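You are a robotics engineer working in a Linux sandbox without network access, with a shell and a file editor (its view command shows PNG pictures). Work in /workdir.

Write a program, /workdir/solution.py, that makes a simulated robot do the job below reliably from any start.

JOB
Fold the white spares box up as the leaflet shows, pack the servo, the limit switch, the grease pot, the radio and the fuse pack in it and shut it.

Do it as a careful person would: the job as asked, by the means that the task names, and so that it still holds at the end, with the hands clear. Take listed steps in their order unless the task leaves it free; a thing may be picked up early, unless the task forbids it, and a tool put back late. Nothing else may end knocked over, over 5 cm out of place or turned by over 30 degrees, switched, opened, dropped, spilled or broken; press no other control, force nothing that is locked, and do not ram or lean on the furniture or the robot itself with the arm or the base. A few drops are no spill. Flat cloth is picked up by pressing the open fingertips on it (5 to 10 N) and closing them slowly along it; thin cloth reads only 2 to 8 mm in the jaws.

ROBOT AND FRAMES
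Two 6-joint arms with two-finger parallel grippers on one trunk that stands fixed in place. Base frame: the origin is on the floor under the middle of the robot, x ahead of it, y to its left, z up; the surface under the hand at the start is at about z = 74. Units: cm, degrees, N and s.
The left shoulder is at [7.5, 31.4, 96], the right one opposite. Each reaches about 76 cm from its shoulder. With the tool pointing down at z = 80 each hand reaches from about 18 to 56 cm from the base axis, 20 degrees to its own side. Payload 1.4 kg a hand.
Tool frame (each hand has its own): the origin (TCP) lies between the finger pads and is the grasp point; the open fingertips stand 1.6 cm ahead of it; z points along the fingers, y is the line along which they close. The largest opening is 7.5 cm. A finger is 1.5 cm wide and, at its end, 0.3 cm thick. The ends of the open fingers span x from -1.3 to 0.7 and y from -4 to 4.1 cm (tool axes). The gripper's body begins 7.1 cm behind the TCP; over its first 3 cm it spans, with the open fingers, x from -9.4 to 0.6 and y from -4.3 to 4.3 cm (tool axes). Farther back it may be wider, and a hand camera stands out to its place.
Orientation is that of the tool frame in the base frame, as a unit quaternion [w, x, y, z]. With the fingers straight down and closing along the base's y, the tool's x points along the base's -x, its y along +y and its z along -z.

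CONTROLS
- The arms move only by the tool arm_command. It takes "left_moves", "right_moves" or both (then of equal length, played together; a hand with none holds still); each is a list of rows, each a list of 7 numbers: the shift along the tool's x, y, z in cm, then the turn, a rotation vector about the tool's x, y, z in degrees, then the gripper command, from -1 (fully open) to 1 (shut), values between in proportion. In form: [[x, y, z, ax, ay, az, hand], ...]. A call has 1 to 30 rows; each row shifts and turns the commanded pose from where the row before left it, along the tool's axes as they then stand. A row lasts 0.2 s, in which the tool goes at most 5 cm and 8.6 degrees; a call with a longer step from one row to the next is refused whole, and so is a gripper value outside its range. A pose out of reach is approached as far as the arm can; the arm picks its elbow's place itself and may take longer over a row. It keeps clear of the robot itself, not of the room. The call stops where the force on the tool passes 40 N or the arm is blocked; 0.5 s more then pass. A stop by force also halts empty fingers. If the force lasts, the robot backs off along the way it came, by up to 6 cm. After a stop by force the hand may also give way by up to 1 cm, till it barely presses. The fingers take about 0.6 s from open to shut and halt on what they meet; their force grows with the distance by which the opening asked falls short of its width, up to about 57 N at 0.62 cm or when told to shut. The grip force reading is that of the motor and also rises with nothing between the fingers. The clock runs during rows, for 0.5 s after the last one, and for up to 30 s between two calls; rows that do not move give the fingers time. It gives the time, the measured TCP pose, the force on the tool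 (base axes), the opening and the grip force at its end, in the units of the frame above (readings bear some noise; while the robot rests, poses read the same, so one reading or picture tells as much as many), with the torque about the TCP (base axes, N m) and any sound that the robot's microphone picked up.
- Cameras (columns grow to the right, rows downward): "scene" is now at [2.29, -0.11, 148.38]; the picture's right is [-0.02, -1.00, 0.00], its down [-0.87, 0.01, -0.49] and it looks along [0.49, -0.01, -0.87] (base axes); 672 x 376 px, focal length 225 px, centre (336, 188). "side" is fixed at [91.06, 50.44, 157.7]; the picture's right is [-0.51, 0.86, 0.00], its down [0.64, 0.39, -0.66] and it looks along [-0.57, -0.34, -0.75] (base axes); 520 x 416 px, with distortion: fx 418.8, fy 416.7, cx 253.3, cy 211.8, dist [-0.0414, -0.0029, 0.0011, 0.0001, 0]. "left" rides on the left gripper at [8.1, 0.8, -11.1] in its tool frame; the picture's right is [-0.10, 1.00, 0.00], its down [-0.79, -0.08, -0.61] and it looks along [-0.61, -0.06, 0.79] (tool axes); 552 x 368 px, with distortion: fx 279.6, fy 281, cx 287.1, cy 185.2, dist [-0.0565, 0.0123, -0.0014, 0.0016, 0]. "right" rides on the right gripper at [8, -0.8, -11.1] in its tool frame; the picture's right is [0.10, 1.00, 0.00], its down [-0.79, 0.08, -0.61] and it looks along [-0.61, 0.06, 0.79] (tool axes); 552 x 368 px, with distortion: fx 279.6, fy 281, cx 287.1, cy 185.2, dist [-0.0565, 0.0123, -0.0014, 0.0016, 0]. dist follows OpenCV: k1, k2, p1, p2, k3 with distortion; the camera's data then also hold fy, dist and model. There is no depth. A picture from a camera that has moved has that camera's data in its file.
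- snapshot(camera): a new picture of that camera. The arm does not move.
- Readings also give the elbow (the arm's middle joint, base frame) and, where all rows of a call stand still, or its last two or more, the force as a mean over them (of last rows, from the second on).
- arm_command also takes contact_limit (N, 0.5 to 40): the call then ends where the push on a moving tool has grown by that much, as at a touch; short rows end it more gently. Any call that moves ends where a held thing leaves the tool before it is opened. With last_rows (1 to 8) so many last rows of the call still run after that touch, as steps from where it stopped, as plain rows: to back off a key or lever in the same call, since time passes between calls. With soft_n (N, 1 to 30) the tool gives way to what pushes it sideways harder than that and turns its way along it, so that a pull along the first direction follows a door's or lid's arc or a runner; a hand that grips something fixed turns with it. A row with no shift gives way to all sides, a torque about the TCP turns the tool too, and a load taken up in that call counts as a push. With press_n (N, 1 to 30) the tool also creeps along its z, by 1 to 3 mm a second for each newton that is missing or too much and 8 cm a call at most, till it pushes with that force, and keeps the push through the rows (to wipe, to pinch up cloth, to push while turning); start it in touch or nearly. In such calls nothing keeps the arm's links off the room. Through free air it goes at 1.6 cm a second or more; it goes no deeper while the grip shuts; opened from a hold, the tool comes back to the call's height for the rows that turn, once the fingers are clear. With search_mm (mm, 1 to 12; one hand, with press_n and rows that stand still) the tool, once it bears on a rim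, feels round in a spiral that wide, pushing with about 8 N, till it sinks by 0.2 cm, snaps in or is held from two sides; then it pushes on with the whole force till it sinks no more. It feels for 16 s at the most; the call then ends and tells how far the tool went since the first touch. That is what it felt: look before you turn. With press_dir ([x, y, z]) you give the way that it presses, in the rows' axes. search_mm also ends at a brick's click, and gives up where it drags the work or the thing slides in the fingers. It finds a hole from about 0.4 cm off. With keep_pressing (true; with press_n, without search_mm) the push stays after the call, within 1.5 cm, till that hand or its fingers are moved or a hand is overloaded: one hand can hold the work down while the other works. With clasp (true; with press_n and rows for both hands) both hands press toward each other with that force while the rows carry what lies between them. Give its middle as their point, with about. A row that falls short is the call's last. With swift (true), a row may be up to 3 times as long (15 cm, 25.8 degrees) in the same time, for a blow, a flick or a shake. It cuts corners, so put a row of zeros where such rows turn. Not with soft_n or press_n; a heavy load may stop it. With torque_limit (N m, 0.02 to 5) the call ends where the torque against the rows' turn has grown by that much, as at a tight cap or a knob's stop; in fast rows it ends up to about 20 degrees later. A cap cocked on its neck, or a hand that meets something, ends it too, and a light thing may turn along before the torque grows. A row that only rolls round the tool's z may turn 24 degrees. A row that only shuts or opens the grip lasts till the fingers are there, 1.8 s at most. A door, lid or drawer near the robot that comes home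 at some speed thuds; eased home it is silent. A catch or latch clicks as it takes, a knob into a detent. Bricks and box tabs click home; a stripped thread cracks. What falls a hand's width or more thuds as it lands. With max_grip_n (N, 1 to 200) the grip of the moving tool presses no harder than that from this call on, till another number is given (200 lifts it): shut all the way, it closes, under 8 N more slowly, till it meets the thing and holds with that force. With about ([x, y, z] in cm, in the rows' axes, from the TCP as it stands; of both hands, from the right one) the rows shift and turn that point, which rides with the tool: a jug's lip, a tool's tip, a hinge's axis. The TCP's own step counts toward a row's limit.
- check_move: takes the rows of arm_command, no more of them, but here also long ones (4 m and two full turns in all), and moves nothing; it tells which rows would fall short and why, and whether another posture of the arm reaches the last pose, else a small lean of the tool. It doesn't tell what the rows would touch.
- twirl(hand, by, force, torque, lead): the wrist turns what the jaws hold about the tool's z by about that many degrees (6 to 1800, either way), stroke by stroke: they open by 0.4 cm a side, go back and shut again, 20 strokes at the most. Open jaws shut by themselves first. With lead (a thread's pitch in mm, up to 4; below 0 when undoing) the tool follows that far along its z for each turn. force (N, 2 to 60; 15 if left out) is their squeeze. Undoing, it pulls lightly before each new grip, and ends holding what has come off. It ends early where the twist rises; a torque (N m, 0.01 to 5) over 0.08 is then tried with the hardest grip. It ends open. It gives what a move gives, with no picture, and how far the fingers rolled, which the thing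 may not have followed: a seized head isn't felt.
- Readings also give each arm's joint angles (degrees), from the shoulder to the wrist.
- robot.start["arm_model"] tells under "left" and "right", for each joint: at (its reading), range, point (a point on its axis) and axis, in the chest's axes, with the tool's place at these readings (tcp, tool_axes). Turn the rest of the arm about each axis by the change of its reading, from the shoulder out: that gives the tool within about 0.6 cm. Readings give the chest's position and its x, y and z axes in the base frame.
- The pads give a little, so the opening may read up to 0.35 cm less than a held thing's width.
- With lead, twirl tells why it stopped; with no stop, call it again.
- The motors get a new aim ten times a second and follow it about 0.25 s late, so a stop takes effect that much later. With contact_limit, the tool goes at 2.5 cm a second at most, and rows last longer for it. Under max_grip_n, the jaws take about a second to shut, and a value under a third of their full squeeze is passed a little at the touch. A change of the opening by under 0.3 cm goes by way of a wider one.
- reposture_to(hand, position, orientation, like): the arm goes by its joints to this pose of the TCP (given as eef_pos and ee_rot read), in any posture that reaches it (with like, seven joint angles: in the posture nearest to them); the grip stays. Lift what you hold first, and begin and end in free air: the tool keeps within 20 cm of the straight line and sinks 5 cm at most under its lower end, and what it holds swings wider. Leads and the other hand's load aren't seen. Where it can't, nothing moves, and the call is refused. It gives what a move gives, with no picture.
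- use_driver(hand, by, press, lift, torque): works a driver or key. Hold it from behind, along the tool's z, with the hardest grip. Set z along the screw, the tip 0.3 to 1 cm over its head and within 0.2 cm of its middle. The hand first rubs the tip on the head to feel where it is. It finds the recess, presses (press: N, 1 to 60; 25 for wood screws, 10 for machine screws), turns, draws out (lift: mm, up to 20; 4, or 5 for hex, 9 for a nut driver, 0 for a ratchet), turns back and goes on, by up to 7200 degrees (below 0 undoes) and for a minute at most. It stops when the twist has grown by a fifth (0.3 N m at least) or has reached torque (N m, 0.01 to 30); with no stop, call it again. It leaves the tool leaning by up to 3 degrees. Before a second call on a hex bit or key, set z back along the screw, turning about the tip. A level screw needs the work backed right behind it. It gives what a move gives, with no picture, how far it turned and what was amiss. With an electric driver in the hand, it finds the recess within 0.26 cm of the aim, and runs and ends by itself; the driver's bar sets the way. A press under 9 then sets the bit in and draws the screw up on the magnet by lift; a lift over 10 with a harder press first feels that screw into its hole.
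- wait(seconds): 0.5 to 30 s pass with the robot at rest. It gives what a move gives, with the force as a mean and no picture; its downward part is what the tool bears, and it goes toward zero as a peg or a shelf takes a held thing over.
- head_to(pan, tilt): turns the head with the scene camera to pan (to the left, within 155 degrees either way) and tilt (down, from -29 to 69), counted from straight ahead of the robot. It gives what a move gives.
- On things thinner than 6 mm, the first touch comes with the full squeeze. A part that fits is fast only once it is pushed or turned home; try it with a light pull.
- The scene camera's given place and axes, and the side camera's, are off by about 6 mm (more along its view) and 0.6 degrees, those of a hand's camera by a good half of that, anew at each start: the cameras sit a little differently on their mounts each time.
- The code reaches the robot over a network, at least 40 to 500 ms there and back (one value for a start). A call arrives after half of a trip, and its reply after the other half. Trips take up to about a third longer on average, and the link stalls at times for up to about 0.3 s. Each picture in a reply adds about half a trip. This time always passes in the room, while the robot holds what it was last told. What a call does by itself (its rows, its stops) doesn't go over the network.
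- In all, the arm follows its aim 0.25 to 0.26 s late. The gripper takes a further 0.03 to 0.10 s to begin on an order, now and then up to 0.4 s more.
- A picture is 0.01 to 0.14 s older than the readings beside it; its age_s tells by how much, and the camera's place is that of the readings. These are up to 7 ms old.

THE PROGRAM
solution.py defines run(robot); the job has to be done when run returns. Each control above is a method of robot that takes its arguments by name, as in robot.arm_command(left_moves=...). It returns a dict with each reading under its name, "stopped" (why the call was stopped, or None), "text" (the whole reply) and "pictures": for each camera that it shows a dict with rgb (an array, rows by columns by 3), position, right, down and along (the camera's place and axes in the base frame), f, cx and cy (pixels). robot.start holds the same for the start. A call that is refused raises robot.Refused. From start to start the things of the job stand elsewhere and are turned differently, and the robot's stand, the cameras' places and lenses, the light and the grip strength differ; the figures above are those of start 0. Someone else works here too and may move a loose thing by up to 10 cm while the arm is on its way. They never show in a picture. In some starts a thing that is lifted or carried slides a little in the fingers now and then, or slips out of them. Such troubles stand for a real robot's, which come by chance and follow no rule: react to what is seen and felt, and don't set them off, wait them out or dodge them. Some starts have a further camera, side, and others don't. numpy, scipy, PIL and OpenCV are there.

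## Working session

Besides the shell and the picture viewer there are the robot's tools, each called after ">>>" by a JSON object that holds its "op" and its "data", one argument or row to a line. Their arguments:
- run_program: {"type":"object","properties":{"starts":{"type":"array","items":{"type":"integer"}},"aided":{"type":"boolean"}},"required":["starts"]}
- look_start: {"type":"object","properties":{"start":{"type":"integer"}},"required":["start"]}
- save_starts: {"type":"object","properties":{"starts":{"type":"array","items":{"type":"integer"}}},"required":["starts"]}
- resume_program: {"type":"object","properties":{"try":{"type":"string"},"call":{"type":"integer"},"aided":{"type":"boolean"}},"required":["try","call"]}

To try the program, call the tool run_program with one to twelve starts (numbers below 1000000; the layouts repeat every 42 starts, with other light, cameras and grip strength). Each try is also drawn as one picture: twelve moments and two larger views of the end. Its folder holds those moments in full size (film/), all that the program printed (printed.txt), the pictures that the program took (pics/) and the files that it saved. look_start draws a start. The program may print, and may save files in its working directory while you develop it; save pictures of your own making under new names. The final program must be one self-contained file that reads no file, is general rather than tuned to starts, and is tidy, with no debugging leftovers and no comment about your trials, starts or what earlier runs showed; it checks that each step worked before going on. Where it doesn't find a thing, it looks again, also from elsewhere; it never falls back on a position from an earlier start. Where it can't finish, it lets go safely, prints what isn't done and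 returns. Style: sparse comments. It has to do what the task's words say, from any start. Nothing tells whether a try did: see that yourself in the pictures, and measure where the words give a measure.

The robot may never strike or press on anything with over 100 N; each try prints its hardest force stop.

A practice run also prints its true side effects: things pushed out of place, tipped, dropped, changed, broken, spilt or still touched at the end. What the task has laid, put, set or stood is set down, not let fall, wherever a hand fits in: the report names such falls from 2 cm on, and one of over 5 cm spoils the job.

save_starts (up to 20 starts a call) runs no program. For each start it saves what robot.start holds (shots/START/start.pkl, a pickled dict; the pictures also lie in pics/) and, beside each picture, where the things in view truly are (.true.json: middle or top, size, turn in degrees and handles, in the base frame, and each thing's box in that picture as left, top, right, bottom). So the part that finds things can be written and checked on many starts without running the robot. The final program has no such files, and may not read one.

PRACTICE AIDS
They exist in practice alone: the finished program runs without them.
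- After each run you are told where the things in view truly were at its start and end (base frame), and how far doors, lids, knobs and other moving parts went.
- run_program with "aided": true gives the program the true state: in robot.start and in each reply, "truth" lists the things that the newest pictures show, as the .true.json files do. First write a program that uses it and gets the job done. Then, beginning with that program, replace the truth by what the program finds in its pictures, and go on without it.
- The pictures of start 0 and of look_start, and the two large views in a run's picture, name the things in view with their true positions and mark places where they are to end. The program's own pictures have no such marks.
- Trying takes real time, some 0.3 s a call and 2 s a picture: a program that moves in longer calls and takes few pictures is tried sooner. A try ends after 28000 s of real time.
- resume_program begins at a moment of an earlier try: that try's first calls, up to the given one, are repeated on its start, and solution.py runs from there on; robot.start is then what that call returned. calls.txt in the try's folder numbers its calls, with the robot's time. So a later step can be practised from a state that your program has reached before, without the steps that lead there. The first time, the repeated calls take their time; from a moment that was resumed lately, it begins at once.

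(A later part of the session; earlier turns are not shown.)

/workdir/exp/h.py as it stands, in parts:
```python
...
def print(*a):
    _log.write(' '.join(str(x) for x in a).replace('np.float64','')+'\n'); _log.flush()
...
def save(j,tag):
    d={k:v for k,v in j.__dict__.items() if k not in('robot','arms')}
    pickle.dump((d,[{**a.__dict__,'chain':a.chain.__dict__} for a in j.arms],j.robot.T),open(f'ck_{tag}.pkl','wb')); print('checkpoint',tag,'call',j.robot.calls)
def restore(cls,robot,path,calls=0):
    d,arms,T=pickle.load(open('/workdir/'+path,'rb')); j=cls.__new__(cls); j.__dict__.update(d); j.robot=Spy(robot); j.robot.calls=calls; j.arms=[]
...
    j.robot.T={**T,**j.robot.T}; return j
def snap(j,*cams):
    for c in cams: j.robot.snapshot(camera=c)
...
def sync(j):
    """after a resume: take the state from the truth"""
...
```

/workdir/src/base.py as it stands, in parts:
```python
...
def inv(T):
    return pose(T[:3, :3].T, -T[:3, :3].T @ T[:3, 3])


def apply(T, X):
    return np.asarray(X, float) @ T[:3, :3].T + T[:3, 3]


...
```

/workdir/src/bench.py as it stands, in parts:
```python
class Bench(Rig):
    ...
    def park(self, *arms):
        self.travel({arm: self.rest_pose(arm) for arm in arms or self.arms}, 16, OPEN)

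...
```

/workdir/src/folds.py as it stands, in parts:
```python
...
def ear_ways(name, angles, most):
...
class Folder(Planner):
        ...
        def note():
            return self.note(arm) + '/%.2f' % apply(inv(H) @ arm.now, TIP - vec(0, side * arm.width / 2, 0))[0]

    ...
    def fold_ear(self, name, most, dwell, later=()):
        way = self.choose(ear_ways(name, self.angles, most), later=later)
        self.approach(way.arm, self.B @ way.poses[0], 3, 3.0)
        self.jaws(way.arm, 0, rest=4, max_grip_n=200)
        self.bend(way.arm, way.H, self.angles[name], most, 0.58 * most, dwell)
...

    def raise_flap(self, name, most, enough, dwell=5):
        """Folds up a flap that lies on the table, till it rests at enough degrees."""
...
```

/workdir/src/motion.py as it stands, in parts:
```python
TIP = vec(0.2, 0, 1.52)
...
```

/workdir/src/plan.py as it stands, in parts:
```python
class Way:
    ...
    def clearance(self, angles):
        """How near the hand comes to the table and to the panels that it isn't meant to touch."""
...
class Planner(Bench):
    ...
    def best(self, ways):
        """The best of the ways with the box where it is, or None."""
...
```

```bash
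cd /workdir && cat src/plan.py src/folds.py
```

```text
class Way:
    """One way to do a step: the hand's key poses in the box frame, what it costs and how it is carried out."""

    def __init__(self, cost, poses, width, touches=(), bears=None, **details):
        self.cost, self.poses, self.width, self.touches, self.bears = cost, np.array(poses), width, touches, bears
        self.arm = self.only = None
        self.fixed = slice(None)
        self.__dict__.update(details)

    def clearance(self, angles):
        """How near the hand comes to the table and to the panels that it isn't meant to touch."""
        cloud, finger = hand_cloud(self.width)
        P = spread(self.poses[self.fixed], cloud)
        least = P[:, ~finger, 2].min()
        for name, T, hull in zip(NAMES, panel_poses(angles), HULLS):
            if T[2, 2] < 0.995 or apply(T, vec(*hull[0], 0))[2] > 1:
                Q = apply(inv(T), P[:, ~finger] if name in self.touches else P)
                out = np.maximum(np.r_[hull.min(0), 0] - Q, Q - np.r_[hull.max(0), CARD])
                least = min(least, np.linalg.norm(np.maximum(out, 0), axis=-1).min())
        return least


def footprint(angles):
    """Points along the outlines of all panels, in the box frame."""
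    T = panel_poses(angles)[RIM_PANEL[::3]]
    return np.einsum('nij,nj->ni', T[:, :3, :3], RIM_PLACE[::3]) + T[:, :3, 3]


def standing_walls(angles):
    return [name for name in ('side+', 'side-') if angles[name] > 50] + ['front'] * int(angles['roll'] > 165)


class Planner(Bench):
    """Chooses among the ways to do a step, and shifts the box where none is in reach."""

    def __init__(self, robot):
        super().__init__(robot)
        self.loose = {}
        self.bounds = None

    def claim_space(self):
        """The box may be moved within the span of the blank and the parts, but no farther from the robot."""
        P = apply(self.B, footprint({}))
        ys = np.r_[P[:, 1], [p[1] for p in self.loose.values()]]
        self.bounds = (vec(15, ys.min() - 1), vec(P[:, 0].max() + 1.5, ys.max() + 1))

    def part_gap(self, P):
        """How far each set of points stays from the loose parts."""
        gap = np.full(P.shape[:-2], 9.0)
        for place in self.loose.values():
            across = np.linalg.norm(P[..., :2] - place[:2], axis=-1) - 3.5
            gap = np.minimum(gap, np.maximum(across, P[..., 2] - TABLE - 2.6).min(-1))
        return gap

    def costs(self, ways, boxes, margin):
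        """The cost of each way with each arm at each pose of the box; infinite where it can't be done."""
        table = np.full((len(boxes), len(ways), 2), np.inf)
        for j, way in enumerate(ways):
            poses = boxes[:, None] @ way.poses
            fine = self.part_gap(spread(poses, hand_points(way.width))).min(1) > 0.6
            if way.bears is not None:
                fine &= spread(boxes, way.bears[None])[:, 0, 0] > self.edge + margin / 2
            for k, arm in enumerate(self.arms):
                if way.only in (None, arm):
                    room = arm.room(poses, way.width).min(1)
                    table[:, j, k] = np.where(fine & (room > margin), way.cost + 0.3 * np.maximum(12 - room, 0), np.inf)
        return table

    def places(self):
        """Poses to which the box can be slid, nearest first, with the cost of going there."""
        turns = np.arange(-42, 43, 6) if standing_walls(self.angles) else [0]
        steps = np.array(list(itertools.product(np.arange(-14, 9, 2), np.arange(-18, 19, 3), turns)))
        cost = np.linalg.norm(steps * vec(1, 0.8, 0.35), axis=1)
        x, y, yaw = self.B[0, 3], self.B[1, 3], yaw_of(self.B)
        rim = footprint(self.angles)
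        weight = rim.mean(0)[None]
        start = self.part_gap(apply(self.B, rim))
        for i in np.argsort(cost)[1:]:
            path = np.array([planar(*(vec(x, y, yaw) + s * steps[i]), TABLE) for s in (0.25, 0.5, 0.75, 1)])
            P = spread(path, rim)
            if (P[-1, :, :2] > self.bounds[0]).all() and (P[-1, :, :2] < self.bounds[1]).all() \
                    and min(path[-1, 0, 3], spread(path[-1], weight)[0, 0]) > self.edge + 8:
                yield path[-1], cost[i] + 8 * max(0, min(start, 1) - self.part_gap(P).min())

    def better_place(self, steps):
        best, least = None, np.inf
        places = self.places()
        while True:
            batch = list(itertools.islice(places, 60))
            if not batch or min(cost for _, cost in batch) > least:
                return best
            boxes = np.array([B for B, _ in batch])
            total = sum(self.costs(ways, boxes, 6).min((1, 2)) for ways in steps) + [cost for _, cost in batch]
            if total.min() < least:
                best, least = boxes[total.argmin()], total.min()

    def best(self, ways):
        """The best of the ways with the box where it is, or None."""
        table = self.costs(ways, self.B[None], 3)[0]
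        if not np.isfinite(table).any():
            return None
        j, k = np.unravel_index(table.argmin(), table.shape)
        ways[j].arm = self.arms[k]
        return ways[j]

    def choose(self, *steps, later=()):
        """The best way for each step. If the box has to move for them, it is put where the later steps can be done too."""
        steps, later = ([[w for w in step if w.clearance(self.angles) > 0.7] for step in s] for s in (steps, later))
        for _ in range(5 if all(steps) else 0):
            best = [self.best(ways) for ways in steps]
            if all(best) and self.B[0, 3] > self.edge + 6:
                return best if len(best) > 1 else best[0]
            goal = self.better_place(steps + [step for step in later if step]) if later else None
            goal = self.better_place(steps) if goal is None else goal
            if goal is None:
                break
            self.slide_box(goal)
        raise Trouble('no way was found to reach the box')


SPOTS = {'side': (-6, 0, 6), 'wing': (-2, 0, 2), 'flap': (-4, 0, 4), 'roll': (-2, 0, 2), 'fron': (-3, 0, 3)}


def crease_frames(name, angles):
    """Hinge frames at the places along a flap where a hand may work."""
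    return [hinge_frame(name, angles) @ shift(0, y + {'wing+': 1.2, 'wing-': -1.2}.get(name, 0), 0) for y in SPOTS[name[:4]]]


def about_crease(H, degrees):
    """The turn that folds the panel of this hinge frame on by so many degrees."""
    return turn_about(apply(H, (0, 0, CARD / 2)), -H[:3, 1] * degrees)


def prising_ways(name, angles):
    ways = []
    for H, side, pitch in itertools.product(crease_frames(name, angles), (1, -1), (-12, 0, 10, 20)):
        at = TIP - vec(0, side * (panel_length(name) + 1) / 2, 0)
        poses = [hand_pose(H, (-0.8, 0, z), side, roll, pitch, at=at) for z, roll in ((3, -3), (0.3, -3), (0.3, 15), (0.3, 31))]
        ways.append(Way(abs(pitch) / 5, poses, 7.0, family(name), apply(H, (-1, 0, 0)), H=H, side=side, pitch=pitch))
    return ways


def jaw_pose(frame, inner, outer, y, side, pitch):
    """The pose and opening that put the two fingertips at these (x, z) of a frame."""
    (a, b), (c, d) = inner, outer
    return hand_pose(frame, ((a + c) / 2, y, (b + d) / 2), side, bearing(d - b, c - a), pitch), float(np.hypot(c - a, d - b))


def bending_ways(name, angles, most=122):
    ways = []
    for H, side, pitch in itertools.product(crease_frames(name, angles), (1, -1), (-15, 0, 12, 24, 33)):
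        poses = [hand_pose(H, tip, side, 0, pitch) for tip in ((2.5, 0, 0.4), (2.5, 0, 3.5), (0, 0, 7))]
        poses += [about_crease(H, share * (most - 90)) @ hand_pose(H, (0, 0, z), side, 0, pitch)
                  for z in (2.2, 4.4) for share in (0.5, 1)]
        ways.append(Way(abs(pitch) / 12, poses, 4.0, family(name), H[:3, 3], H=H, side=side, pitch=pitch))
    return ways


def creasing_ways(name, angles, most):
    """One fingertip bears on the card inside the flap, while the other goes round the crease and lays the flap over."""
    length = panel_length(name)
    edge = length * cos(np.clip(angles[name], 62, 90)) + CARD / 2
    anchor = (max(edge - 7.45, -length - 1.2), CARD)
    arc = [apply(about_crease(np.eye(4), a), (0.68 * length, 0, 0))[[0, 2]] for a in np.linspace(90, most, 7)]
    tips = [(edge + (arc[0][0] - edge) * s * s, CARD + 0.15 + (arc[0][1] - CARD - 0.15) * s) for s in np.arange(0, 1, 0.2)] + arc
    ways = []
    for H, side, pitch in itertools.product(crease_frames(name, angles), (1, -1), (-15, 0, 12, 24, 33)):
        path = [jaw_pose(H, anchor, tip, 0, side, pitch) for tip in tips]
        poses = [shift(0, 0, 6) @ path[0][0]] + [path[k][0] for k in (0, 5, 7, -1)]
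        ways.append(Way(abs(pitch) / 12, poses, 6.0, family(name), apply(H, (anchor[0], 0, 0)), H=H, side=side, path=path))
    return ways


def ear_ways(name, angles, most):
    H, angle = hinge_frame(name, angles), angles[name]
    up, out = H[:3, 1] * np.sign(H[2, 1]), H[:3, 0] * cos(angle) + H[:3, 2] * sin(angle)
    F = pose(np.array([np.cross(out, up), out, up]).T, apply(H, (0, 0, CARD / 2)))
    ways = []
    for side, pitch in itertools.product((1, -1), (-15, 0, 12, 24, 33)):
        grip = hand_pose(F, (0, 3.2, 0.5), side, 0, pitch)
        poses = [grip, shift(0, 0, 3) @ grip] + [about_crease(H, t - angle) @ grip for t in np.linspace(angle, most, 6)]
        ways.append(Way(abs(pitch) / 12, poses, 2.5, [name, PANELS[name][0]], H=H))
    return ways


def drawing_ways(angles, move):
    """The hand takes a wall that stands, or else bears on the floor with both fingertips."""
    ways = []
    for name in standing_walls(angles):
        for H, side, pitch in itertools.product(crease_frames(name, angles), (1, -1), (-12, 0, 12, 24, 33)):
            T = about_crease(H, angles[name] - 90) @ hand_pose(H, (0, 0, 2.8), side, 0, pitch)
            lifted = [shift(0, 0, 3) @ T, move @ shift(0, 0, 4.5) @ T]
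            ways.append(Way(abs(pitch) / 12, [T, move @ T] + lifted, 3.0, family(name), fixed=[0, 2]))
    for u, v, twist, pitch in itertools.product((-4, 0, 4), (1, 5), range(0, 360, 30), (0, 15, 28)) if not ways else ():
        T = hand_pose(np.eye(4), (u, v, CARD), 1, 0, pitch, twist)
        ways.append(Way(pitch / 12 + abs(u) / 4, [T, move @ T, shift(0, 0, 3) @ T], 7.5, fixed=[0, 2]))
    return ways


def holding_ways(arm):
    """Shut jaws bear on the floor, leaning away from the front."""
    H = hinge_frame('front')
    ways = []
    for x, y, side, pitch in itertools.product((-12, -14), (-3, 0, 3), (1, -1), (0, 14, 26)):
        T = hand_pose(H, (x, y, CARD), side, 20, pitch)
        ways.append(Way(pitch / 12 + abs(y) / 6 - x / 4, [T, shift(0, 0, 7) @ T], 0.0, only=arm, bears=T[:3, 3]))
    return ways


def carried(grip, front, lean):
    """Where a hand that holds the upright roll-over goes, to raise the front wall and lean the roll-over inward."""
    inner = NAMES.index('inner')
    return panel_poses({'front': front, 'roll': 90 + lean - front})[inner] @ inv(panel_poses({'roll': 90})[inner]) @ grip


def lifting_ways(arm, angles):
    ways = []
    for H, side, pitch in itertools.product(crease_frames('roll', {}), (1, -1), (-12, 0, 12, 24)):
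        poses = [hand_pose(H, tip, side, 0, pitch) for tip in ((2.5, 0, 0.4), (2.5, 0, 3.5), (0, 0, 2.7))]
        poses += [shift(0, 0, up) @ carried(poses[2], front, 10) for front, up in ((50, 0), (100, 0), (100, 4))]
        ways.append(Way(abs(pitch) / 12, poses, 3.0, family('front'), H[:3, 3], only=arm, H=H, side=side, pitch=pitch))
    return ways


TUCK = [((5.5, 6.6), (8.5, 3.6)), ((-2.7, 6.6), (0.3, 3.6)), ((-3.4, 4.8), (0.2, 3.3)), ((-2.6, 2.6), (0.2, 2.6)),
        ((-0.9, 2.2), (0.2, 2.2))]


def tucking_ways(arm):
    H = hinge_frame('front')
    ways = []
    for y, side, pitch in itertools.product((-2, 0, 2), (1, -1), (-12, 0, 12, 24)):
        path = [jaw_pose(H, *tips, y, side, pitch) for tips in TUCK]
        poses = [T for T, _ in path] + [shift(0, 0, 6) @ path[k][0] for k in (0, -1)]
        ways.append(Way(abs(pitch) / 12 + abs(y) / 4, poses, 4.2, family('front') + ['front ear+', 'front ear-'], only=arm, path=path))
    return ways


class Folder(Planner):
    def height(self):
        """A height over the table that clears the box and the parts."""
        return max(4.0, 2 + footprint(self.angles)[:, 2].max())

    def approach(self, arm, goal, above, width, **options):
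        """Brings a hand down to the goal from above, after taking the other one out of the way."""
        other = self.other(arm)
        if apart(other.goal, self.rest_pose(other))[0] > 5 and not other.busy:
            self.park(other)
        self.travel({arm: shift(0, 0, above) @ goal}, self.height(), width)
        self.go(arm, goal, speed=4, **options)
        self.settle(arm)

    def lift_off(self, arm, cm):
        """Takes the load off a hand that bears down, and raises it."""
        rows = self.track(arm, [shift(0, 0, 0.02 * arm.load.sum()) @ arm.goal], 10, rest=2, load=(0, 0))
        arm.load = np.zeros(2)
        self.play({arm: rows + self.track(arm, [shift(0, 0, cm + 0.5) @ arm.goal], 10)[1:]}, max_grip_n=200)

    def slide_box(self, goal):
        """Draws the box over the table, as far toward the goal as one hand reaches."""
        for share in (1, 0.6, 0.3):
            end = blend(self.B, goal, share)
            ways = drawing_ways(self.angles, inv(self.B) @ end)
            way = self.best([w for w in ways if w.clearance(self.angles) > 0.7])
            if way:
                break
        else:
            raise Trouble('the box could not be moved')
        arm, start = way.arm, self.B @ way.poses[0]
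        if way.touches:
            self.approach(arm, start, 3, 3.0)
            self.jaws(arm, 0, rest=4, max_grip_n=200)
        else:
            self.approach(arm, shift(0, 0, 0.4) @ start, 1.5, OPEN)
            self.press(arm, (4, 4), 0.4)
        touch, move = arm.now, end @ inv(self.B)
        self.go(arm, move @ arm.goal, speed=5)
        miss = (move @ touch - arm.now)[:3, 3]
        self.go(arm, shift(miss[0], miss[1], 0) @ arm.goal, speed=3)
        moved = arm.now @ inv(touch) @ self.B
        self.B = planar(*moved[:2, 3], yaw_of(moved), TABLE)
        if way.touches:
            self.let_go(arm)
        else:
            arm.goal = shift(*(arm.now[:2, 3] - arm.goal[:2, 3]), 0) @ arm.goal
            self.lift_off(arm, 5)
        print('   slid', goal[:2, 3], yaw_of(goal), self.B[:2, 3], yaw_of(self.B))
        self.look(arm, slide=2.5)

    def prise(self, way, reach, rolls, force=26, inner=-1.7):
        """Prises up a flap's edge, reach from the crease: one tip bears on the card, the other rolls the edge up."""
        arm, side, H = way.arm, way.side, self.B @ way.H
        outer = reach + 0.4
        start = hand_pose(H, ((inner + outer) / 2, 0, CARD / 2 + 0.45), side, -2.5, way.pitch)
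        self.approach(arm, start, 1.2, outer - inner)
        self.press(arm, (4.5, 4.5), 0.45)
        self.jaws(arm, outer - inner - 1.3, rest=3, max_grip_n=20)
        flat, rolling = vec(0.6, 0.4)[::side] * force, vec(1, 0)[::side] * force
        self.press(arm, flat)
        level, width = arm.goal, arm.width
        pivot = apply(level, TIP - vec(0, side * width / 2, 0))

        def rolled(roll, wider, sunk=0.0):
            return shift(0, 0, -sunk) @ turn_about(pivot, -H[:3, 1] * roll) @ level @ shift(0, side * wider / 2, 0)

        def note():
            return self.note(arm) + '/%.2f' % apply(inv(H) @ arm.now, TIP - vec(0, side * arm.width / 2, 0))[0]

        log = []
        for most, squeeze in zip(rolls, (14, 11, 10)):
            self.go(arm, rolled(0, -0.1), width=width - 1.2, rest=2, max_grip_n=squeeze)
            log.append('|' + note())
            sunk = 0.0
            for roll in np.linspace(0, most, int(np.ceil(most / 6)) + 1)[1:]:
                sunk += 0.7 * self.sinking(arm)
                stopped = self.go(arm, rolled(roll, arm.width - width, sunk), speed=2.5, load=rolling)
                log.append(note() + '/%.1f' % sunk)
                if stopped or arm.squeeze < 1.5:
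                    break
            self.go(arm, (rolled(roll, 0.4, sunk), width + 0.4), (rolled(0, 0.4), width + 0.4), speed=7, rest=1, load=flat)
            log.append(note())
        self.lift_off(arm, 3.5)
        print('   pinch', ' '.join(log))

    def stand_up(self, way, length, angle):
        """Takes a half raised flap between the jaws, which set it upright as they shut."""
        arm, H = way.arm, self.B @ way.H
        depth = min(length * sin(angle) - 0.25, 2.4)
        low = length * sin(angle) + CARD / 2 - depth
        ends = length * cos(angle), low * cos(angle) / sin(angle)
        outer = max(ends) + (0.7 if angle < 45 else 1.3)
        inner = min(ends) - 1.3 if angle > 30 else -0.5
        self.approach(arm, hand_pose(H, ((outer + inner) / 2, 0, low), way.side, 0, way.pitch), depth + 1, outer - inner)
        goals = []
        for a in np.linspace(min(angle + 2, 90), 90, 5 if angle < 60 else 2):
            gap = depth * cos(a) / sin(a)
            tip = (length * cos(a) - gap / 2, 0, length * sin(a) + CARD / 2 - depth)
            goals += [(hand_pose(H, tip, way.side, 0, way.pitch), max(gap - 0.1, 0))] * 2
        self.go(arm, *goals, speed=2.5, rest=3, max_grip_n=200)
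        return arm.squeeze > 10 and arm.width > 0.1

    def crease(self, way, dwell, force=22):
        """Folds a standing flap right over and keeps it there, so that it springs back to upright."""
        arm, out = way.arm, (self.B @ way.H)[:3, 0]
        start, width = self.B @ way.path[0][0], way.path[0][1]
        self.approach(arm, shift(*(0.7 * out + (0, 0, 0.5))) @ start, 5, width)
        self.go(arm, shift(*(-0.4 * out + (0, 0, 0.5))) @ start, speed=3)
        self.press(arm, vec(force, 0)[::way.side], 0.5)
        pressed = arm.goal @ inv(start)
        print('   ', arm.hand, way.cost, self.note(arm), pressed[:3, 3])
        for T, width in way.path[1:]:
            pressed = shift(0, 0, -0.7 * self.sinking(arm)) @ pressed
            self.go(arm, (pressed @ self.B @ T, width), speed=3, max_grip_n=40)
            print('   crease', self.note(arm), apply(inv(self.B @ way.H) @ arm.now, TIP + np.outer((1, -1), (0, arm.width / 2, 0)))[:, [0, 2]].ravel(), round(width, 2), self.robot.T['box'][0][:2], arm.force @ (self.B @ way.H)[:3, :3])
        self.take(self.robot.wait(seconds=dwell))
        print('   crease', self.note(arm))
        self.go(arm, *[(pressed @ self.B @ T, width) for T, width in way.path[-2::-1]], speed=5)
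        self.lift_off(arm, 6)

    def bend(self, arm, H, start, most, end, dwell):
        """Turns the held flap about its crease to most, lets the fold set, comes back to end and lets go."""
        H, held = self.B @ H, arm.goal

        def arc(a, b):
            return [about_crease(H, t - start) @ held for t in np.linspace(a, b, int(abs(b - a) / 7) + 2)[1:]]

        self.go(arm, *arc(start, most), speed=7)
        print('   bent', self.note(arm))
        if dwell:
            self.take(self.robot.wait(seconds=dwell))
        self.go(arm, *arc(most, end), speed=7)
        self.let_go(arm)

    def fold_ear(self, name, most, dwell, later=()):
        way = self.choose(ear_ways(name, self.angles, most), later=later)
        self.approach(way.arm, self.B @ way.poses[0], 3, 3.0)
        self.jaws(way.arm, 0, rest=4, max_grip_n=200)
        self.bend(way.arm, way.H, self.angles[name], most, 0.58 * most, dwell)
        return self.look(way.arm, changed={name: (-10, 120)}, slide=2.5)

    def raise_flap(self, name, most, enough, dwell=5):
        """Folds up a flap that lies on the table, till it rests at enough degrees."""
        for _ in range(8):
            angle = self.angles[name]
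            if angle >= enough:
                return
            later = [bending_ways(name, self.angles), creasing_ways(name, self.angles, most)]
            if angle < 11:
                self.prise_flap(name, later)
                continue
            if angle > 61:
                way = self.choose(later[1])
                self.crease(way, dwell)
            else:
                way = self.choose(later[0], later=later[1:])
                if self.stand_up(way, panel_length(name), angle) and way.arm.width < 0.35:
                    self.bend(way.arm, way.H, 90, 122, 80, dwell)
                else:
                    self.let_go(way.arm)
            self.look(way.arm, changed={name: (0, 125)}, slide=2.5)
            if self.angles[name] < angle + 3: raise Stop('no gain')
        raise Trouble(f'the {name} did not fold up')

    def prise_flap(self, name, later):
        angle = self.angles[name]
        way = self.choose(prising_ways(name, self.angles), later=later)
        if name == 'roll':
            self.prise(way, panel_length(name) * cos(angle), (46,), inner=-1.25)
        else:
            self.prise(way, panel_length(name) * cos(angle), (23, 32) if angle < 3 else (32,))
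        self.look(way.arm, changed={name: (0, 50)})

    def let_go(self, arm, width=2.5, rise=4.5):
        self.jaws(arm, width, rest=2)
        self.go(arm, shift(0, 0, rise) @ arm.goal)

    def front_arm(self):
        return self.arms[int(self.B[1, 1] > 0)]

    def hold_down(self, way, force=14):
        self.approach(way.arm, shift(0, 0, 0.4) @ self.B @ way.poses[0], 1.5, 0.0)
        self.press(way.arm, (force / 2, force / 2), 0.4)
        way.arm.busy = True

    def release(self, arm):
        self.lift_off(arm, 7)
        arm.busy = False

    def lift_front(self, way):
        """Sets the roll-over upright and draws the front wall up by it."""
        arm = way.arm
        if self.stand_up(way, panel_length('roll'), self.angles['roll']) and arm.width < 0.35:
            print('   stood', self.note(arm))
            grip = inv(self.B) @ arm.goal
            for part in ((0, 25, 50), (50, 75, 100)):
                self.go(arm, *[self.B @ carried(grip, a, a / 10) for a in np.linspace(part[0], part[-1], 6)[1:]], speed=5)
                print('   carried', self.note(arm))
            self.take(self.robot.wait(seconds=4))
        else:
            print('   missed', self.note(arm))
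        self.let_go(arm, 4.0, 4)
        self.look(arm, changed={'front': (0, 100), 'roll': (-20, 90), 'front ear+': (50, 100), 'front ear-': (50, 100)})

    def tuck_roll(self, way):
        """One fingertip backs the front wall while the other folds the roll-over down; then the jaws press it home."""
        arm, path = way.arm, [(self.B @ T, width) for T, width in way.path]
        self.approach(arm, path[0][0], 2, path[0][1])
        for a, b in zip(path, path[1:]):
            for s in (0.5, 1):
                self.go(arm, (blend(a[0], b[0], s), a[1] + s * (b[1] - a[1])), speed=3)
                print('   tuck', self.note(arm), apply(inv(self.B @ hinge_frame('front')) @ arm.now, TIP))
            snap(self, arm.hand, self.other(arm).hand, "side")
        self.jaws(arm, 0, rest=5, max_grip_n=25)
        print('   shut', self.note(arm), sounds(self))
        self.let_go(arm, 3.0, 5)
```

```bash
cd /workdir && cat exp/h.py exp/e18.py exp/e17.py; cat b; ls runs | tail -20; ls start0 start0/pics
```

```text
import pickle, json, time, os
np.set_printoptions(precision=2, suppress=True, linewidth=200)
SHORT={'lid flap':'flap','back wall':'back','front wall':'front','inner wall':'inner','wall top':'top','left side':'side-','right side':'side+','left back ear':'back ear-','right back ear':'back ear+','left front ear':'front ear-','right front ear':'front ear+','left lid wing':'wing-','right lid wing':'wing+','lid':'lid'}
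_log=open('log.txt','w')
def print(*a):
    _log.write(' '.join(str(x) for x in a).replace('np.float64','')+'\n'); _log.flush()
class Spy:
    def __init__(s,robot): s._r=robot; s.start=robot.start; s.Refused=robot.Refused; s.calls=0; s.T={}; s.last=robot.start; s.eat(robot.start)
    def eat(s,r):
        s.last=r; s.fresh=set(); s.time=r.get('time',getattr(s,'__dict__').get('time',0))
        for t in r.get('truth') or []:
            n=t['name']
            if n=='white spares box': s.T['box']=(t['centre'],t['yaw'],t['tilt']); s.fresh.add('box')
            elif n.startswith('white spares box ') and 'now' in t: s.T[SHORT[n[17:]]]=t['now']; s.fresh.add(SHORT[n[17:]])
            else: s.T[n]=t
        if 'top' in s.T and 'inner' in s.T:
            s.T['roll']=s.T['top']+s.T['inner']
            if {'top','inner'}&s.fresh: s.fresh.add('roll')
    def __getattr__(s,n):
        f=getattr(s._r,n)
        def call(**k):
            r=f(**k); s.calls+=1; s.eat(r)
            if n=='arm_command':
                short=[l for l in r['text'].split('\n') if l.startswith(('left hand','right hand'))]
                odd=[l for l in r['text'].split('\n') if 'sound' in l.lower() or 'click' in l.lower() or 'thud' in l.lower() or 'heard' in l.lower()]
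                if odd: print('   ♪',s.calls,odd,[k for k in r if not k.startswith(('left_','right_'))])
                if r['stopped'] or short: print('   !!',s.calls,str(r['stopped'])[:110],short and short[0][:200])
            return r
        return call
def _note(self,arm):
    return ','.join(f"{self.robot.T.get(n,-99):.0f}" for n in self.watch)+f"/{arm.squeeze:.0f}/{arm.width:.2f}/{arm.force[2]:.0f}"
Bench.note=_note; Bench.watch=()
def tv(j,*names): return ','.join(f"{j.robot.T.get(n,-99):.0f}"+('' if n in j.robot.fresh else '?') for n in names or j.watch)
def report(j,tag='',fit=None):
    T=j.robot.T; s=f"[{j.robot.calls} {j.robot.time:.0f}s] {tag} B=({j.B[0,3]:.1f},{j.B[1,3]:.1f},{yaw_of(j.B):.1f})"
    if 'box' in T: s+=f" true({T['box'][0][0]},{T['box'][0][1]},{T['box'][1]:.0f}"+(f" z{T['box'][0][2]} tilt{T['box'][2]})" if T['box'][2] else ')')
    s+=' '+' '.join(f"{n}={a:.0f}/{tv(j,n)}" for n,a in j.angles.items() if abs(a)>2 or abs(T.get(n,0))>2)
    print(s+(f' share {fit.share():.2f}' if fit else ''))
def save(j,tag):
    d={k:v for k,v in j.__dict__.items() if k not in('robot','arms')}
    pickle.dump((d,[{**a.__dict__,'chain':a.chain.__dict__} for a in j.arms],j.robot.T),open(f'ck_{tag}.pkl','wb')); print('checkpoint',tag,'call',j.robot.calls)
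def restore(cls,robot,path,calls=0):
    d,arms,T=pickle.load(open('/workdir/'+path,'rb')); j=cls.__new__(cls); j.__dict__.update(d); j.robot=Spy(robot); j.robot.calls=calls; j.arms=[]
    for a in arms: x=Arm.__new__(Arm); x.load=np.zeros(2); x.__dict__.update(a); x.chain=Chain.__new__(Chain); x.chain.__dict__.update(a['chain']); j.arms.append(x)
    j.robot.T={**T,**j.robot.T}; return j
def snap(j,*cams):
    for c in cams: j.robot.snapshot(camera=c)
ITEMS=['servo','limit switch','grease pot','radio','fuse pack']
def cheat(j):
    j.loose={n:np.array(j.robot.T[n]['centre']) for n in ITEMS if n in j.robot.T}; j.claim_space()
    for a in j.arms: a.busy=False
def _seen(j,views,changed,slide):
    pickle.dump(dict(views=[(v.picture.__dict__,v.doubt) for v in views],B=j.B,angles=j.angles,changed=changed,slide=slide,T=dict(j.robot.T),fresh=set(j.robot.fresh)),open(f'look_{j.robot.calls:03d}.pkl','wb'))
Bench.seen=_seen
class Stop(Exception): pass
def check(j,tag,fit):
    report(j,tag,fit); T=j.robot.T
    bad=[n for n,a in j.angles.items() if n in j.robot.fresh and abs(a-T[n])>9]
    if bad or fit.share()<0.5: raise Stop(str(bad))
def guarded(f):
    def run(robot):
        try: f(robot)
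        except (Stop,Trouble) as e: print('STOP',type(e).__name__,e)
    return run

def sync(j):
    """after a resume: take the state from the truth"""
    for a in j.arms:
        a.update(j.robot.last); d=apart(a.aim,a.read); print('aim-read',a.hand,np.array(d))
        if d[0]>1.5 or d[1]>3: a.start_afresh()
    fresh=set()
    for c in ('scene','left','right'): j.robot.snapshot(camera=c); fresh|=j.robot.fresh
    T=j.robot.T; j.angles={n:float(T.get(n,0)) if n in fresh else j.angles.get(n,0.0) for n in HINGES}
    j.B=planar(T['box'][0][0]-0.9,T['box'][0][1],T['box'][1],TABLE)
    j.look(slide=2.5)
_look=Bench.look
def _look2(j,*a,**k):
    f=_look(j,*a,**k); report(j,'look '+' '.join(x.hand for x in a)+' '+','.join(k.get('changed') or ()),f); return f
Bench.look=_look2

KNOWN=('time','left_','right_','chest','head pan','left joints','right joints')
def sounds(j): return [l for l in j.robot.last['text'].split('\n') if not l.startswith(KNOWN)]
DATA=[]
_take=Rig.take
def _take2(j,reply):
    _take(j,reply)
    for a in j.arms: DATA.append((j.robot.calls,a.hand,a.aim,a.read,a.q,a.force,np.array(reply[a.hand+'_wrist_torque']),bool(reply.get('stopped'))))
    pickle.dump(DATA,open('data.pkl','wb'))
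    return reply
Rig.take=_take2
@guarded
def run(robot):
    j=restore(Folder,robot,'runs/036_start13/ck_bent.pkl',175); L,R=j.arms
    sync(j)
    for n in ('side+','side-'): j.watch=(n,'front ear'+n[-1],'back ear'+n[-1]); j.raise_flap(n,165,85)
    save(j,'walls')
    todo=['back ear-','back ear+','front ear-','front ear+']
    while todo:
        ways={n:[w for w in ear_ways(n,j.angles,140) if w.clearance(j.angles)>0.7] for n in todo}
        n=next((n for n in todo if j.best(ways[n])),todo[0]); todo.remove(n)
        j.watch=(n,'side'+n[-1]); j.fold_ear(n,140,4,[ways[m] for m in todo])
    save(j,'ears')
@guarded
def run(robot):
    j=restore(Folder,robot,'runs/031_start13/ck_lifted.pkl',316); L,R=j.arms
    sync(j)
    W=j.front_arm(); Hd=j.other(W)
    tuck=j.best(tucking_ways(W)); print(tuck.side if hasattr(tuck,'side') else '', tuck.cost)
    j.watch=('front','top','inner','front ear-','front ear+','side-','side+')
    j.tuck_roll(tuck)
    j.release(Hd)
    j.look(W,changed={'front':(0,110),'roll':(0,190),'side+':(60,100),'side-':(60,100)})
    j.park()
    snap(j,'scene','side')
    save(j,'front')
#!/bin/bash
cd /workdir; out=""; for f in "$@"; do out="$out $f"; done; cat $out > solution.py; python3 -m py_compile solution.py
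019_start13
020_start13
021_start13
022_start13
023_start13
024_start13
025_start13
026_start13
027_start13
028_start13
029_start13
030_start13
031_start13
032_start13
033_start13
034_start13
035_start13
036_start13
037_start13
038_start13
start0:
pics

start0/pics:
000_left.json
000_left.png
000_right.json
000_right.png
000_scene.json
000_scene.png
000_side.json
000_side.png
```

```bash
cd /workdir && ./show runs/038_start13 | cut -c1-260; ls runs/038_start13 runs/038_start13/pics runs/038_start13/film; ls v | head -50
```

```text
/workdir/runs/038_start13
aim-read left [0.52 0.47]
aim-read right [0.37 0.85]
[179 322s] look   B=(37.7,1.3,14.6) true(38.7,1.2,14) side+=70/70 side-=69/69 share 0.69
    right 0.0 70,0,1/0/7.46/21 [-0.39 -0.1  -0.75]
   crease 73,0,1/0/7.46/23 [-6.09 -0.27  1.34  0.32] 7.42 [38.4, 1.2] [ 3.    2.01 22.7 ]
   crease 77,0,1/0/7.46/24 [-6.21 -0.3   1.15  0.9 ] 7.31 [38.4, 1.2] [ 1.92  0.63 23.9 ]
   crease 85,0,1/0/7.13/25 [-6.2  -0.3   0.69  1.53] 7.13 [38.4, 1.2] [ 1.08  1.37 25.  ]
   crease 93,0,1/0/6.83/24 [-6.15 -0.21  0.23  2.23] 6.88 [38.4, 1.2] [-0.82  0.01 24.2 ]
   crease 97,0,1/0/6.52/23 [-5.89 -0.18 -0.17  2.94] 6.6 [38.4, 1.2] [-1.81 -0.98 23.4 ]
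   crease 106,0,1/0/5.83/23 [-5.78 -0.14 -0.81  2.9 ] 5.95 [38.4, 1.2] [-2.44 -1.02 23.3 ]
   crease 113,0,1/0/5.18/20 [-5.73 -0.1  -1.44  2.8 ] 5.25 [38.4, 1.2] [-0.96 -0.89 19.9 ]
   crease 121,0,1/0/4.44/20 [-5.61 -0.13 -1.98  2.43] 4.52 [38.4, 1.3] [-1.27 -0.91 20.  ]
   crease 128,0,1/0/3.77/19 [-5.51 -0.1  -2.41  2.05] 3.8 [38.4, 1.3] [-3.88 -2.19 18.8 ]
   crease 136,-2,-2/3/3.17/16 [-5.18 -0.07 -2.48  1.58] 3.12 [38.4, 1.3] [-2.79 -2.37 15.8 ]
   crease 136,-3,-3/4/2.62/16 [-4.25 -0.17 -1.85  0.86] 2.58 [38.4, 1.3] [-1.05 -0.86 16.3 ]
   crease 136,-3,-3/4/2.62/17
[205 366s] look right side+ B=(37.1,1.3,14.1) true(38.0,1.3,13) side+=79/80 side-=69/69 share 0.70
    right 0.0 80,-1,-1/0/7.19/23 [-0.39 -0.1  -0.59]
   crease 84,-1,-1/0/7.19/24 [-7.08 -0.36  0.08  0.26] 7.22 [37.6, 1.2] [ 1.7  0.6 23.8]
   crease 88,-1,-1/0/7.19/24 [-7.11 -0.29 -0.02  0.94] 7.19 [37.6, 1.2] [ 1.82  0.26 24.4 ]
   crease 92,-1,-1/0/7.18/25 [-7.12 -0.28 -0.18  1.54] 7.15 [37.6, 1.2] [ 0.34 -0.29 24.9 ]
   crease 96,-1,-1/0/7.04/25 [-7.06 -0.24 -0.46  2.22] 7.1 [37.6, 1.2] [-0.1 -0.8 25.2]
   crease 99,-1,-1/0/7.06/24 [-7.06 -0.16 -0.71  2.93] 7.03 [37.6, 1.2] [-2.09 -0.51 24.3 ]
   crease 109,-1,-1/0/6.30/23 [-6.93 -0.11 -1.41  2.92] 6.37 [37.6, 1.3] [-1.51 -1.48 23.1 ]
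   crease 117,-1,-1/0/5.63/25 [-6.87 -0.11 -2.03  2.78] 5.66 [37.6, 1.3] [-2.21 -0.99 25.3 ]
   crease 126,-1,-1/0/4.90/22 [-6.78 -0.1  -2.59  2.45] 4.93 [37.6, 1.3] [-2.09 -0.09 22.1 ]
   crease 135,-2,-2/0/4.20/18 [-6.6  -0.06 -2.99  2.08] 4.22 [37.6, 1.3] [-3.71 -2.88 17.6 ]
   crease 137,-5,-5/3/3.60/14 [-6.03 -0.03 -2.84  1.65] 3.56 [37.6, 1.3] [-0.92 -2.45 14.2 ]
   crease 136,-2,-2/3/3.11/15 [-5.26 -0.12 -2.35  0.98] 3.05 [37.5, 1.3] [-1.36 -2.54 15.3 ]
   crease 136,-3,-3/3/3.11/16
[229 399s] look right side+ B=(36.0,1.3,12.8) true(36.9,1.3,12) side+=79/80 side-=69/69 share 0.68
STOP Stop no gain

runs/038_start13:
calls.txt
data.pkl
film
film.png
log.txt
look_179.pkl
look_205.pkl
look_229.pkl
pics
printed.txt
solution.py

runs/038_start13/film:
00_322s.png
01_322s.png
02_322s.png
03_322s.png
04_323s.png
05_341s.png
06_361s.png
07_367s.png
08_387s.png
09_387s.png
10_399s.png
11_399s.png

runs/038_start13/pics:
212_scene.json
212_scene.png
213_scene.json
213_scene.png
214_left.json
214_left.png
215_right.json
215_right.png
216_scene.json
216_scene.png
243_right.json
243_right.png
244_scene.json
244_scene.png
268_right.json
268_right.png
269_scene.json
269_scene.png
a.png
b.png
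cal13.pkl
cal8.pkl
mos.npy
```

View /workdir/start0/pics/000_side.png

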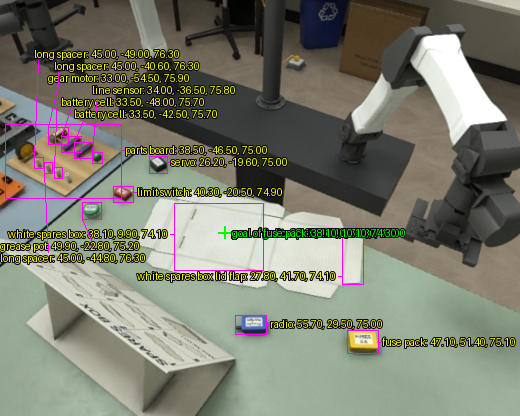

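```bash
cd /workdir && cat exp/e15.py exp/e16.py; cat runs/030_start13/log.txt | cut -c1-250; cat runs/031_start13/log.txt | cut -c1-250
```

```text
@guarded
def run(robot):
    j=restore(Folder,robot,'runs/026_start13/ck_walls.pkl',157); L,R=j.arms
    sync(j)
    for n in ('side-','side+'): j.watch=(n,); j.raise_flap(n,122,60)
    todo=['back ear-','back ear+','front ear-','front ear+']
    while todo:
        ways={n:[w for w in ear_ways(n,j.angles,120) if w.clearance(j.angles)>0.7] for n in todo}
        n=next((n for n in todo if j.best(ways[n])),todo[0]); todo.remove(n)
        j.watch=(n,); j.fold_ear(n,120,3,[ways[m] for m in todo])
    save(j,'ears')
    j.watch=('front','top','inner')
    W=j.front_arm(); Hd=j.other(W)
    for k in range(3):
        if j.angles['roll']<11: j.prise_flap('roll',[lifting_ways(W,j.angles),holding_ways(Hd),tucking_ways(W)])
    save(j,'prised')
    lift,hold,tuck=j.choose(lifting_ways(W,j.angles),holding_ways(Hd),tucking_ways(W))
    j.hold_down(hold)
    j.watch=('front','top','inner','front ear-','front ear+','side-','side+')
    j.lift_front(lift)
    save(j,'lifted')
    j.tuck_roll(tuck)
    j.release(Hd)
    j.look(W,changed={'front':(40,110),'roll':(40,190),'side+':(60,100),'side-':(60,100)})
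    save(j,'front')
@guarded
def run(robot):
    j=restore(Folder,robot,'runs/030_start13/ck_ears.pkl',239); L,R=j.arms
    sync(j)
    j.watch=('top','inner')
    W=j.front_arm(); Hd=j.other(W)
    way=j.choose(prising_ways('roll',j.angles),later=[lifting_ways(W,j.angles),holding_ways(Hd),tucking_ways(W)])
    print(way.side,way.pitch)
    j.prise(way,4.89,(46,),inner=-1.1)
    j.look(way.arm,changed={'roll':(0,50)})
    if j.angles['roll']<11:
        j.prise(way,4.89,(46,),inner=-1.1)
        j.look(way.arm,changed={'roll':(0,50)})
    if j.angles['roll']<11: return
    save(j,'prised')
    lift,hold,tuck=j.choose(lifting_ways(W,j.angles),holding_ways(Hd),tucking_ways(W))
    j.hold_down(hold)
    j.watch=('front','top','inner','front ear-','front ear+','side-','side+')
    j.lift_front(lift)
    save(j,'lifted')
    if j.angles['front']<30: return
    j.tuck_roll(tuck)
    j.release(Hd)
    j.look(W,changed={'front':(0,110),'roll':(0,190),'side+':(60,100),'side-':(60,100)})
    save(j,'front')
aim-read left [ 6.02 37.34]
aim-read right [0.38 0.85]
[161 297s] look   B=(37.3,1.6,14.3) true(38.3,1.6,14) side+=27/27 side-=69/69 share 0.72
   bent 120/53/0.20/1
[174 321s] look left side+ B=(37.4,1.2,15.2) true(38.4,1.1,15) side+=68/69 side-=69/69 share 0.66
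   bent 115/53/0.20/0
[187 343s] look left back ear+ B=(38.4,0.4,19.0) true(39.5,0.2,18) side+=68/69 back ear+=65/65 side-=69/69 share 0.78
   bent 115/53/0.21/4
[201 369s] look right front ear- B=(38.0,0.5,20.7) true(39.1,0.5,20) side+=69/69 back ear+=65/65? side-=71/70 front ear-=66/65 share 0.75
   slid [35.97 -2.46] -21.34032674203993 [36.27 -2.66] -20.66443412869392
[213 391s] look left  B=(36.4,-2.8,-20.5) true(37.4,-2.8,-21) side+=68/69 back ear+=64/65 side-=70/69 front ear-=66/65 share 0.73
   bent 116/53/0.21/2
[225 415s] look left back ear- B=(36.1,-3.1,-21.9) true(37.0,-3.3,-22) side+=68/69 back ear+=64/65 side-=69/71 front ear-=65/65 back ear-=65/66 share 0.69
   bent 116/53/0.16/-0
[239 444s] look right front ear+ B=(37.0,-2.6,-25.2) true(38.2,-2.7,-26) side+=68/69 front ear+=67/66 back ear+=65/65 side-=69/71 front ear-=65/65 back ear-=66/66? share 0.72
checkpoint ears call 239
   slid [38.96 -2.61] -13.19580279342745 [39.17 -2.25] -14.111748173463532
[251 461s] look right  B=(39.2,-1.7,-15.1) true(40.1,-2.3,-16) side+=68/69 front ear+=67/66 back ear+=65/65 side-=68/68 front ear-=65/65? back ear-=65/65 share 0.85
   pinch |-0,1,0/11/5.84/27/-0.68 -0,4,4/16/5.80/24/-0.65/0.0 -0,7,7/14/5.80/24/-0.68/0.2 -0,11,11/11/5.75/25/-0.66/0.4 -0,11,15/15/4.97/22/0.13/0.5 -0,1,-1/0/6.13/30/0.16 |-0,1,-1/14/5.01/29/0.09 -0,1,1/0/4.67/22/0.04/-0.0 -0,1,1/0/6.19/30/0.06
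[272 495s] look right roll B=(39.1,-1.5,-15.0) true(40.2,-1.7,-16) roll=2/2 side+=68/69 front ear+=67/65 back ear+=65/65? side-=68/68 front ear-=65/65 back ear-=65/65? share 0.70
   pinch |-0,2,2/11/5.90/28/-0.91 -0,5,5/10/5.88/24/-0.92/0.0 -0,8,9/14/5.86/24/-0.88/0.2 -0,12,12/13/5.76/26/-0.84/0.3 -0,12,16/10/4.96/21/-0.02/0.5 -0,1,1/0/6.24/31/-0.03 |-0,1,1/10/5.00/29/-0.02 -0,1,6/9/4.95/26/-0.11/-0.0 -0,1,2/0/4.74/23/-0.10/0
[295 529s] look right roll B=(39.1,-1.2,-15.0) true(40.2,-1.5,-15) roll=3/4 side+=69/69 front ear+=67/65 back ear+=66/65? side-=69/68 front ear-=66/64 back ear-=66/65? share 0.68
   pinch |-0,2,3/10/5.86/29/-0.86 -0,5,6/15/5.84/26/-0.86/-0.0 -0,8,10/13/5.82/24/-0.87/0.1 -0,11,13/11/5.77/24/-0.83/0.3 -0,14,17/8/5.05/22/-0.15/0.5 -0,1,2/0/6.23/31/0.05 |-0,1,2/11/4.98/30/-0.01 -0,1,8/10/4.96/28/-0.10/-0.1 -0,4,11/10/4.96/22/-0.0
[324 570s] look right roll B=(39.2,-0.9,-14.7) true(40.3,-1.2,-15) roll=5/7 side+=70/69 front ear+=67/65 back ear+=66/65? side-=69/68 front ear-=66/64 back ear-=66/65? share 0.68
checkpoint prised call 324
   missed 0,-1,6,64,65,68,69/39/0.01/1
[344 604s] look right front,roll,front ear+,front ear- B=(39.2,-1.0,-14.9) true(40.2,-1.2,-15) front=3/0 roll=5/4 side+=70/69 front ear+=99/65? back ear+=66/65 side-=68/68 front ear-=65/64 back ear-=66/65 share 0.58
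checkpoint lifted call 344
   tuck 0,-1,6,64,65,68,69/0/4.23/3 [ 2.85 -0.31  5.19] es: [[1.0, 0.0, 0.0001], [0.0, 1.0, 0.0], [-0.0001, 0.0, 1.0]] head pan, tilt: [0.0, 57.0]
   tuck 0,-1,6,64,65,68,69/0/4.23/3 [-1.26 -0.18  5.18] es: [[1.0, 0.0, 0.0001], [0.0, 1.0, 0.0], [-0.0001, 0.0, 1.0]] head pan, tilt: [0.0, 57.0]
   tuck 0,-1,6,64,65,68,69/0/4.08/2 [-1.63  0.24  4.62] es: [[1.0, 0.0, 0.0001], [0.0, 1.0, 0.0], [-0.0001, 0.0, 1.0]] head pan, tilt: [0.0, 57.0]
   tuck 0,-1,6,64,65,68,69/0/3.89/2 [-1.77  0.18  4.15] es: [[1.0, 0.0, 0.0001], [0.0, 1.0, 0.0], [-0.0001, 0.0, 1.0]] head pan, tilt: [0.0, 57.0]
   tuck 0,-1,6,64,65,68,69/0/3.41/2 [-1.67  0.2   3.38] es: [[1.0, 0.0, 0.0001], [0.0, 1.0, 0.0], [-0.0001, 0.0, 1.0]] head pan, tilt: [0.0, 57.0]
   tuck 0,-1,6,64,65,68,69/0/2.86/0 [-1.53  0.31  2.67] es: [[1.0, 0.0, 0.0001], [0.0, 1.0, 0.0], [-0.0001, 0.0, 1.0]] head pan, tilt: [0.0, 57.0]
   tuck 0,-1,6,64,65,68,69/0/1.93/1 [-0.91 -0.01  2.38] es: [[1.0, 0.0, 0.0001], [0.0, 1.0, 0.0], [-0.0001, 0.0, 1.0]] head pan, tilt: [0.0, 57.0]
   tuck 0,-1,6,64,65,68,69/0/1.11/-2 [-0.46 -0.1   2.01] es: [[1.0, 0.0, 0.0001], [0.0, 1.0, 0.0], [-0.0001, 0.0, 1.0]] head pan, tilt: [0.0, 57.0]
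   shut 0,-1,6,64,65,68,69/4/0.00/-2 time: 627.6
left_eef_pos: [41.43, 3.11, 75.8]
left_ee_rot: [-0.002, 0.14, 0.974, -0.178]
left_wrist_force: [2.1, 3.0, 11.1]
left_mean force: [1.01, 3.08, 11.42]
left_wrist_torque: [0.07, 0.08, -0.03]
left_width: 0.01
left_gripper_force: 38.4
left_joint angles: [28.9, 54.3, 0.0, 79.0, 39.3, 70.8, 13.7]
left_elbow: [26.73, 18.56, 111.41]
right_eef_pos: [38.01, -9.01, 77.9]
right_ee_rot: [0.016, 0.154, 0.988, -0.003]
right_wrist_force: [1.4, 1.1, -2.3]
right_mean force: [1.94, 1.6, -2.1]
right_wrist_torque: [0.02, 0.02, -0.02]
right_width: 0.0
right_gripper_force: 3.9
right_joint angles: [29.1, 41.5, 0.0, 95.2, 42.1, 91.5, 46.8]
right_elbow: [22.79, -20.55, 115.75]
right joints allow a turn about the tool's z of: [70.0, -80.0]
chest position: [-0.01, 0.01, 96.0]
chest axes: [[1.0, 0.0, 0.0001], [0.0, 1.0, 0.0], [-0.0001, 0.0, 1.0]]
head pan, tilt: [0.0, 57.0]
[365 632s] look right front,roll,side+,side- B=(39.4,-1.3,-14.5) true(40.1,-1.3,-15) front=79/0 roll=183/4 side+=75/69? front ear+=99/65 back ear+=66/65 side-=65/68 front ear-=65/64 back ear-=66/65 share 0.53
checkpoint front call 365
aim-read left [0.44 1.08]
aim-read right [0.56 1.43]
[243 444s] look   B=(37.8,-2.7,-26.2) true(38.7,-2.7,-27) side+=70/69 front ear+=65/65 back ear+=65/65 side-=70/71 front ear-=64/64 back ear-=66/66? share 0.72
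   slid [37.76 -2.65] -14.215989972778907 [38.03 -2.23] -14.88223144085419
[255 460s] look right  B=(38.0,-2.0,-16.0) true(38.8,-2.5,-17) side+=68/69 front ear+=65/65 back ear+=65/65 side-=70/69 front ear-=64/64? back ear-=66/65 share 0.78
-1 10
   pinch |1,0/15/5.31/28/0.01 4,3/15/5.27/22/-0.03/0.0 7,7/13/5.26/29/0.01/0.3 1,-0/0/4.26/22/0.17/0.3 1,-0/0/5.68/30/0.07
[274 490s] look right roll B=(37.7,-2.3,-16.1) true(38.8,-2.5,-17) side+=69/69 front ear+=65/65 back ear+=65/65? side-=70/69 front ear-=65/64 back ear-=66/65? share 0.70
   pinch |1,0/16/5.23/24/-0.22 4,4/14/5.22/25/-0.25/0.2 7,7/13/5.21/26/-0.20/0.3 10,10/13/5.18/25/-0.17/0.4 13,13/10/5.11/24/-0.04/0.5 10,22/13/4.90/23/0.20/0.7 10,29/12/4.86/23/0.30/0.9 9,38/13/4.77/20/0.70/1.1 6,45/14/4.26/14/1.65/1.5 -2,10/0/5.58/
[297 523s] look right roll B=(36.7,-2.5,-12.2) true(37.7,-2.7,-13) roll=13/16 side+=70/69 front ear+=65/65 back ear+=66/65? side-=70/69 front ear-=65/64 back ear-=66/65? share 0.66
checkpoint prised call 297
   stood 1,12,78,64,65,69,69/53/0.18/3
   carried 44,5,48,66,66,69,68/53/0.18/-1
   carried 80,0,25,84,66,64,63/53/0.20/1
[316 560s] look right front,roll,front ear+,front ear- B=(36.7,-2.8,-12.0) true(37.6,-2.8,-13) front=21/43 roll=64/41 side+=70/63 front ear+=66/66? back ear+=66/65 side-=70/64 front ear-=93/64 back ear-=66/65 share 0.51
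checkpoint lifted call 316
```

```bash
cd /workdir && python3 - <<'E'
import re
p='src/folds.py'; s=open(p).read()
s=s.replace("""            print('   crease', self.note(arm), apply(inv(self.B @ way.H) @ arm.now, TIP + np.outer((1, -1), (0, arm.width / 2, 0)))[:, [0, 2]].ravel(), round(width, 2), self.robot.T['box'][0][:2], arm.force @ (self.B @ way.H)[:3, :3])
""","")
s=s.replace("""        print('   ', arm.hand, way.cost, self.note(arm), pressed[:3, 3])
""","")
open(p,'w').write(s)
E
cat > exp/e19.py <<'E'
@guarded
def run(robot):
    j=restore(Folder,robot,'runs/036_start13/ck_bent.pkl',175); L,R=j.arms
    sync(j)
    for n in ('side+','side-'): j.watch=(n,'front ear'+n[-1],'back ear'+n[-1]); j.raise_flap(n,146,76)
    save(j,'walls')
    todo=['back ear-','back ear+','front ear-','front ear+']
    while todo:
        ways={n:[w for w in ear_ways(n,j.angles,140) if w.clearance(j.angles)>0.7] for n in todo}
        n=next((n for n in todo if j.best(ways[n])),todo[0]); todo.remove(n)
        j.watch=(n,'side'+n[-1]); j.fold_ear(n,140,4,[ways[m] for m in todo])
    save(j,'ears')
    j.park(); snap(j,'scene','side')
E
./b2 exp/e19.py
```

```text
(no output)
```

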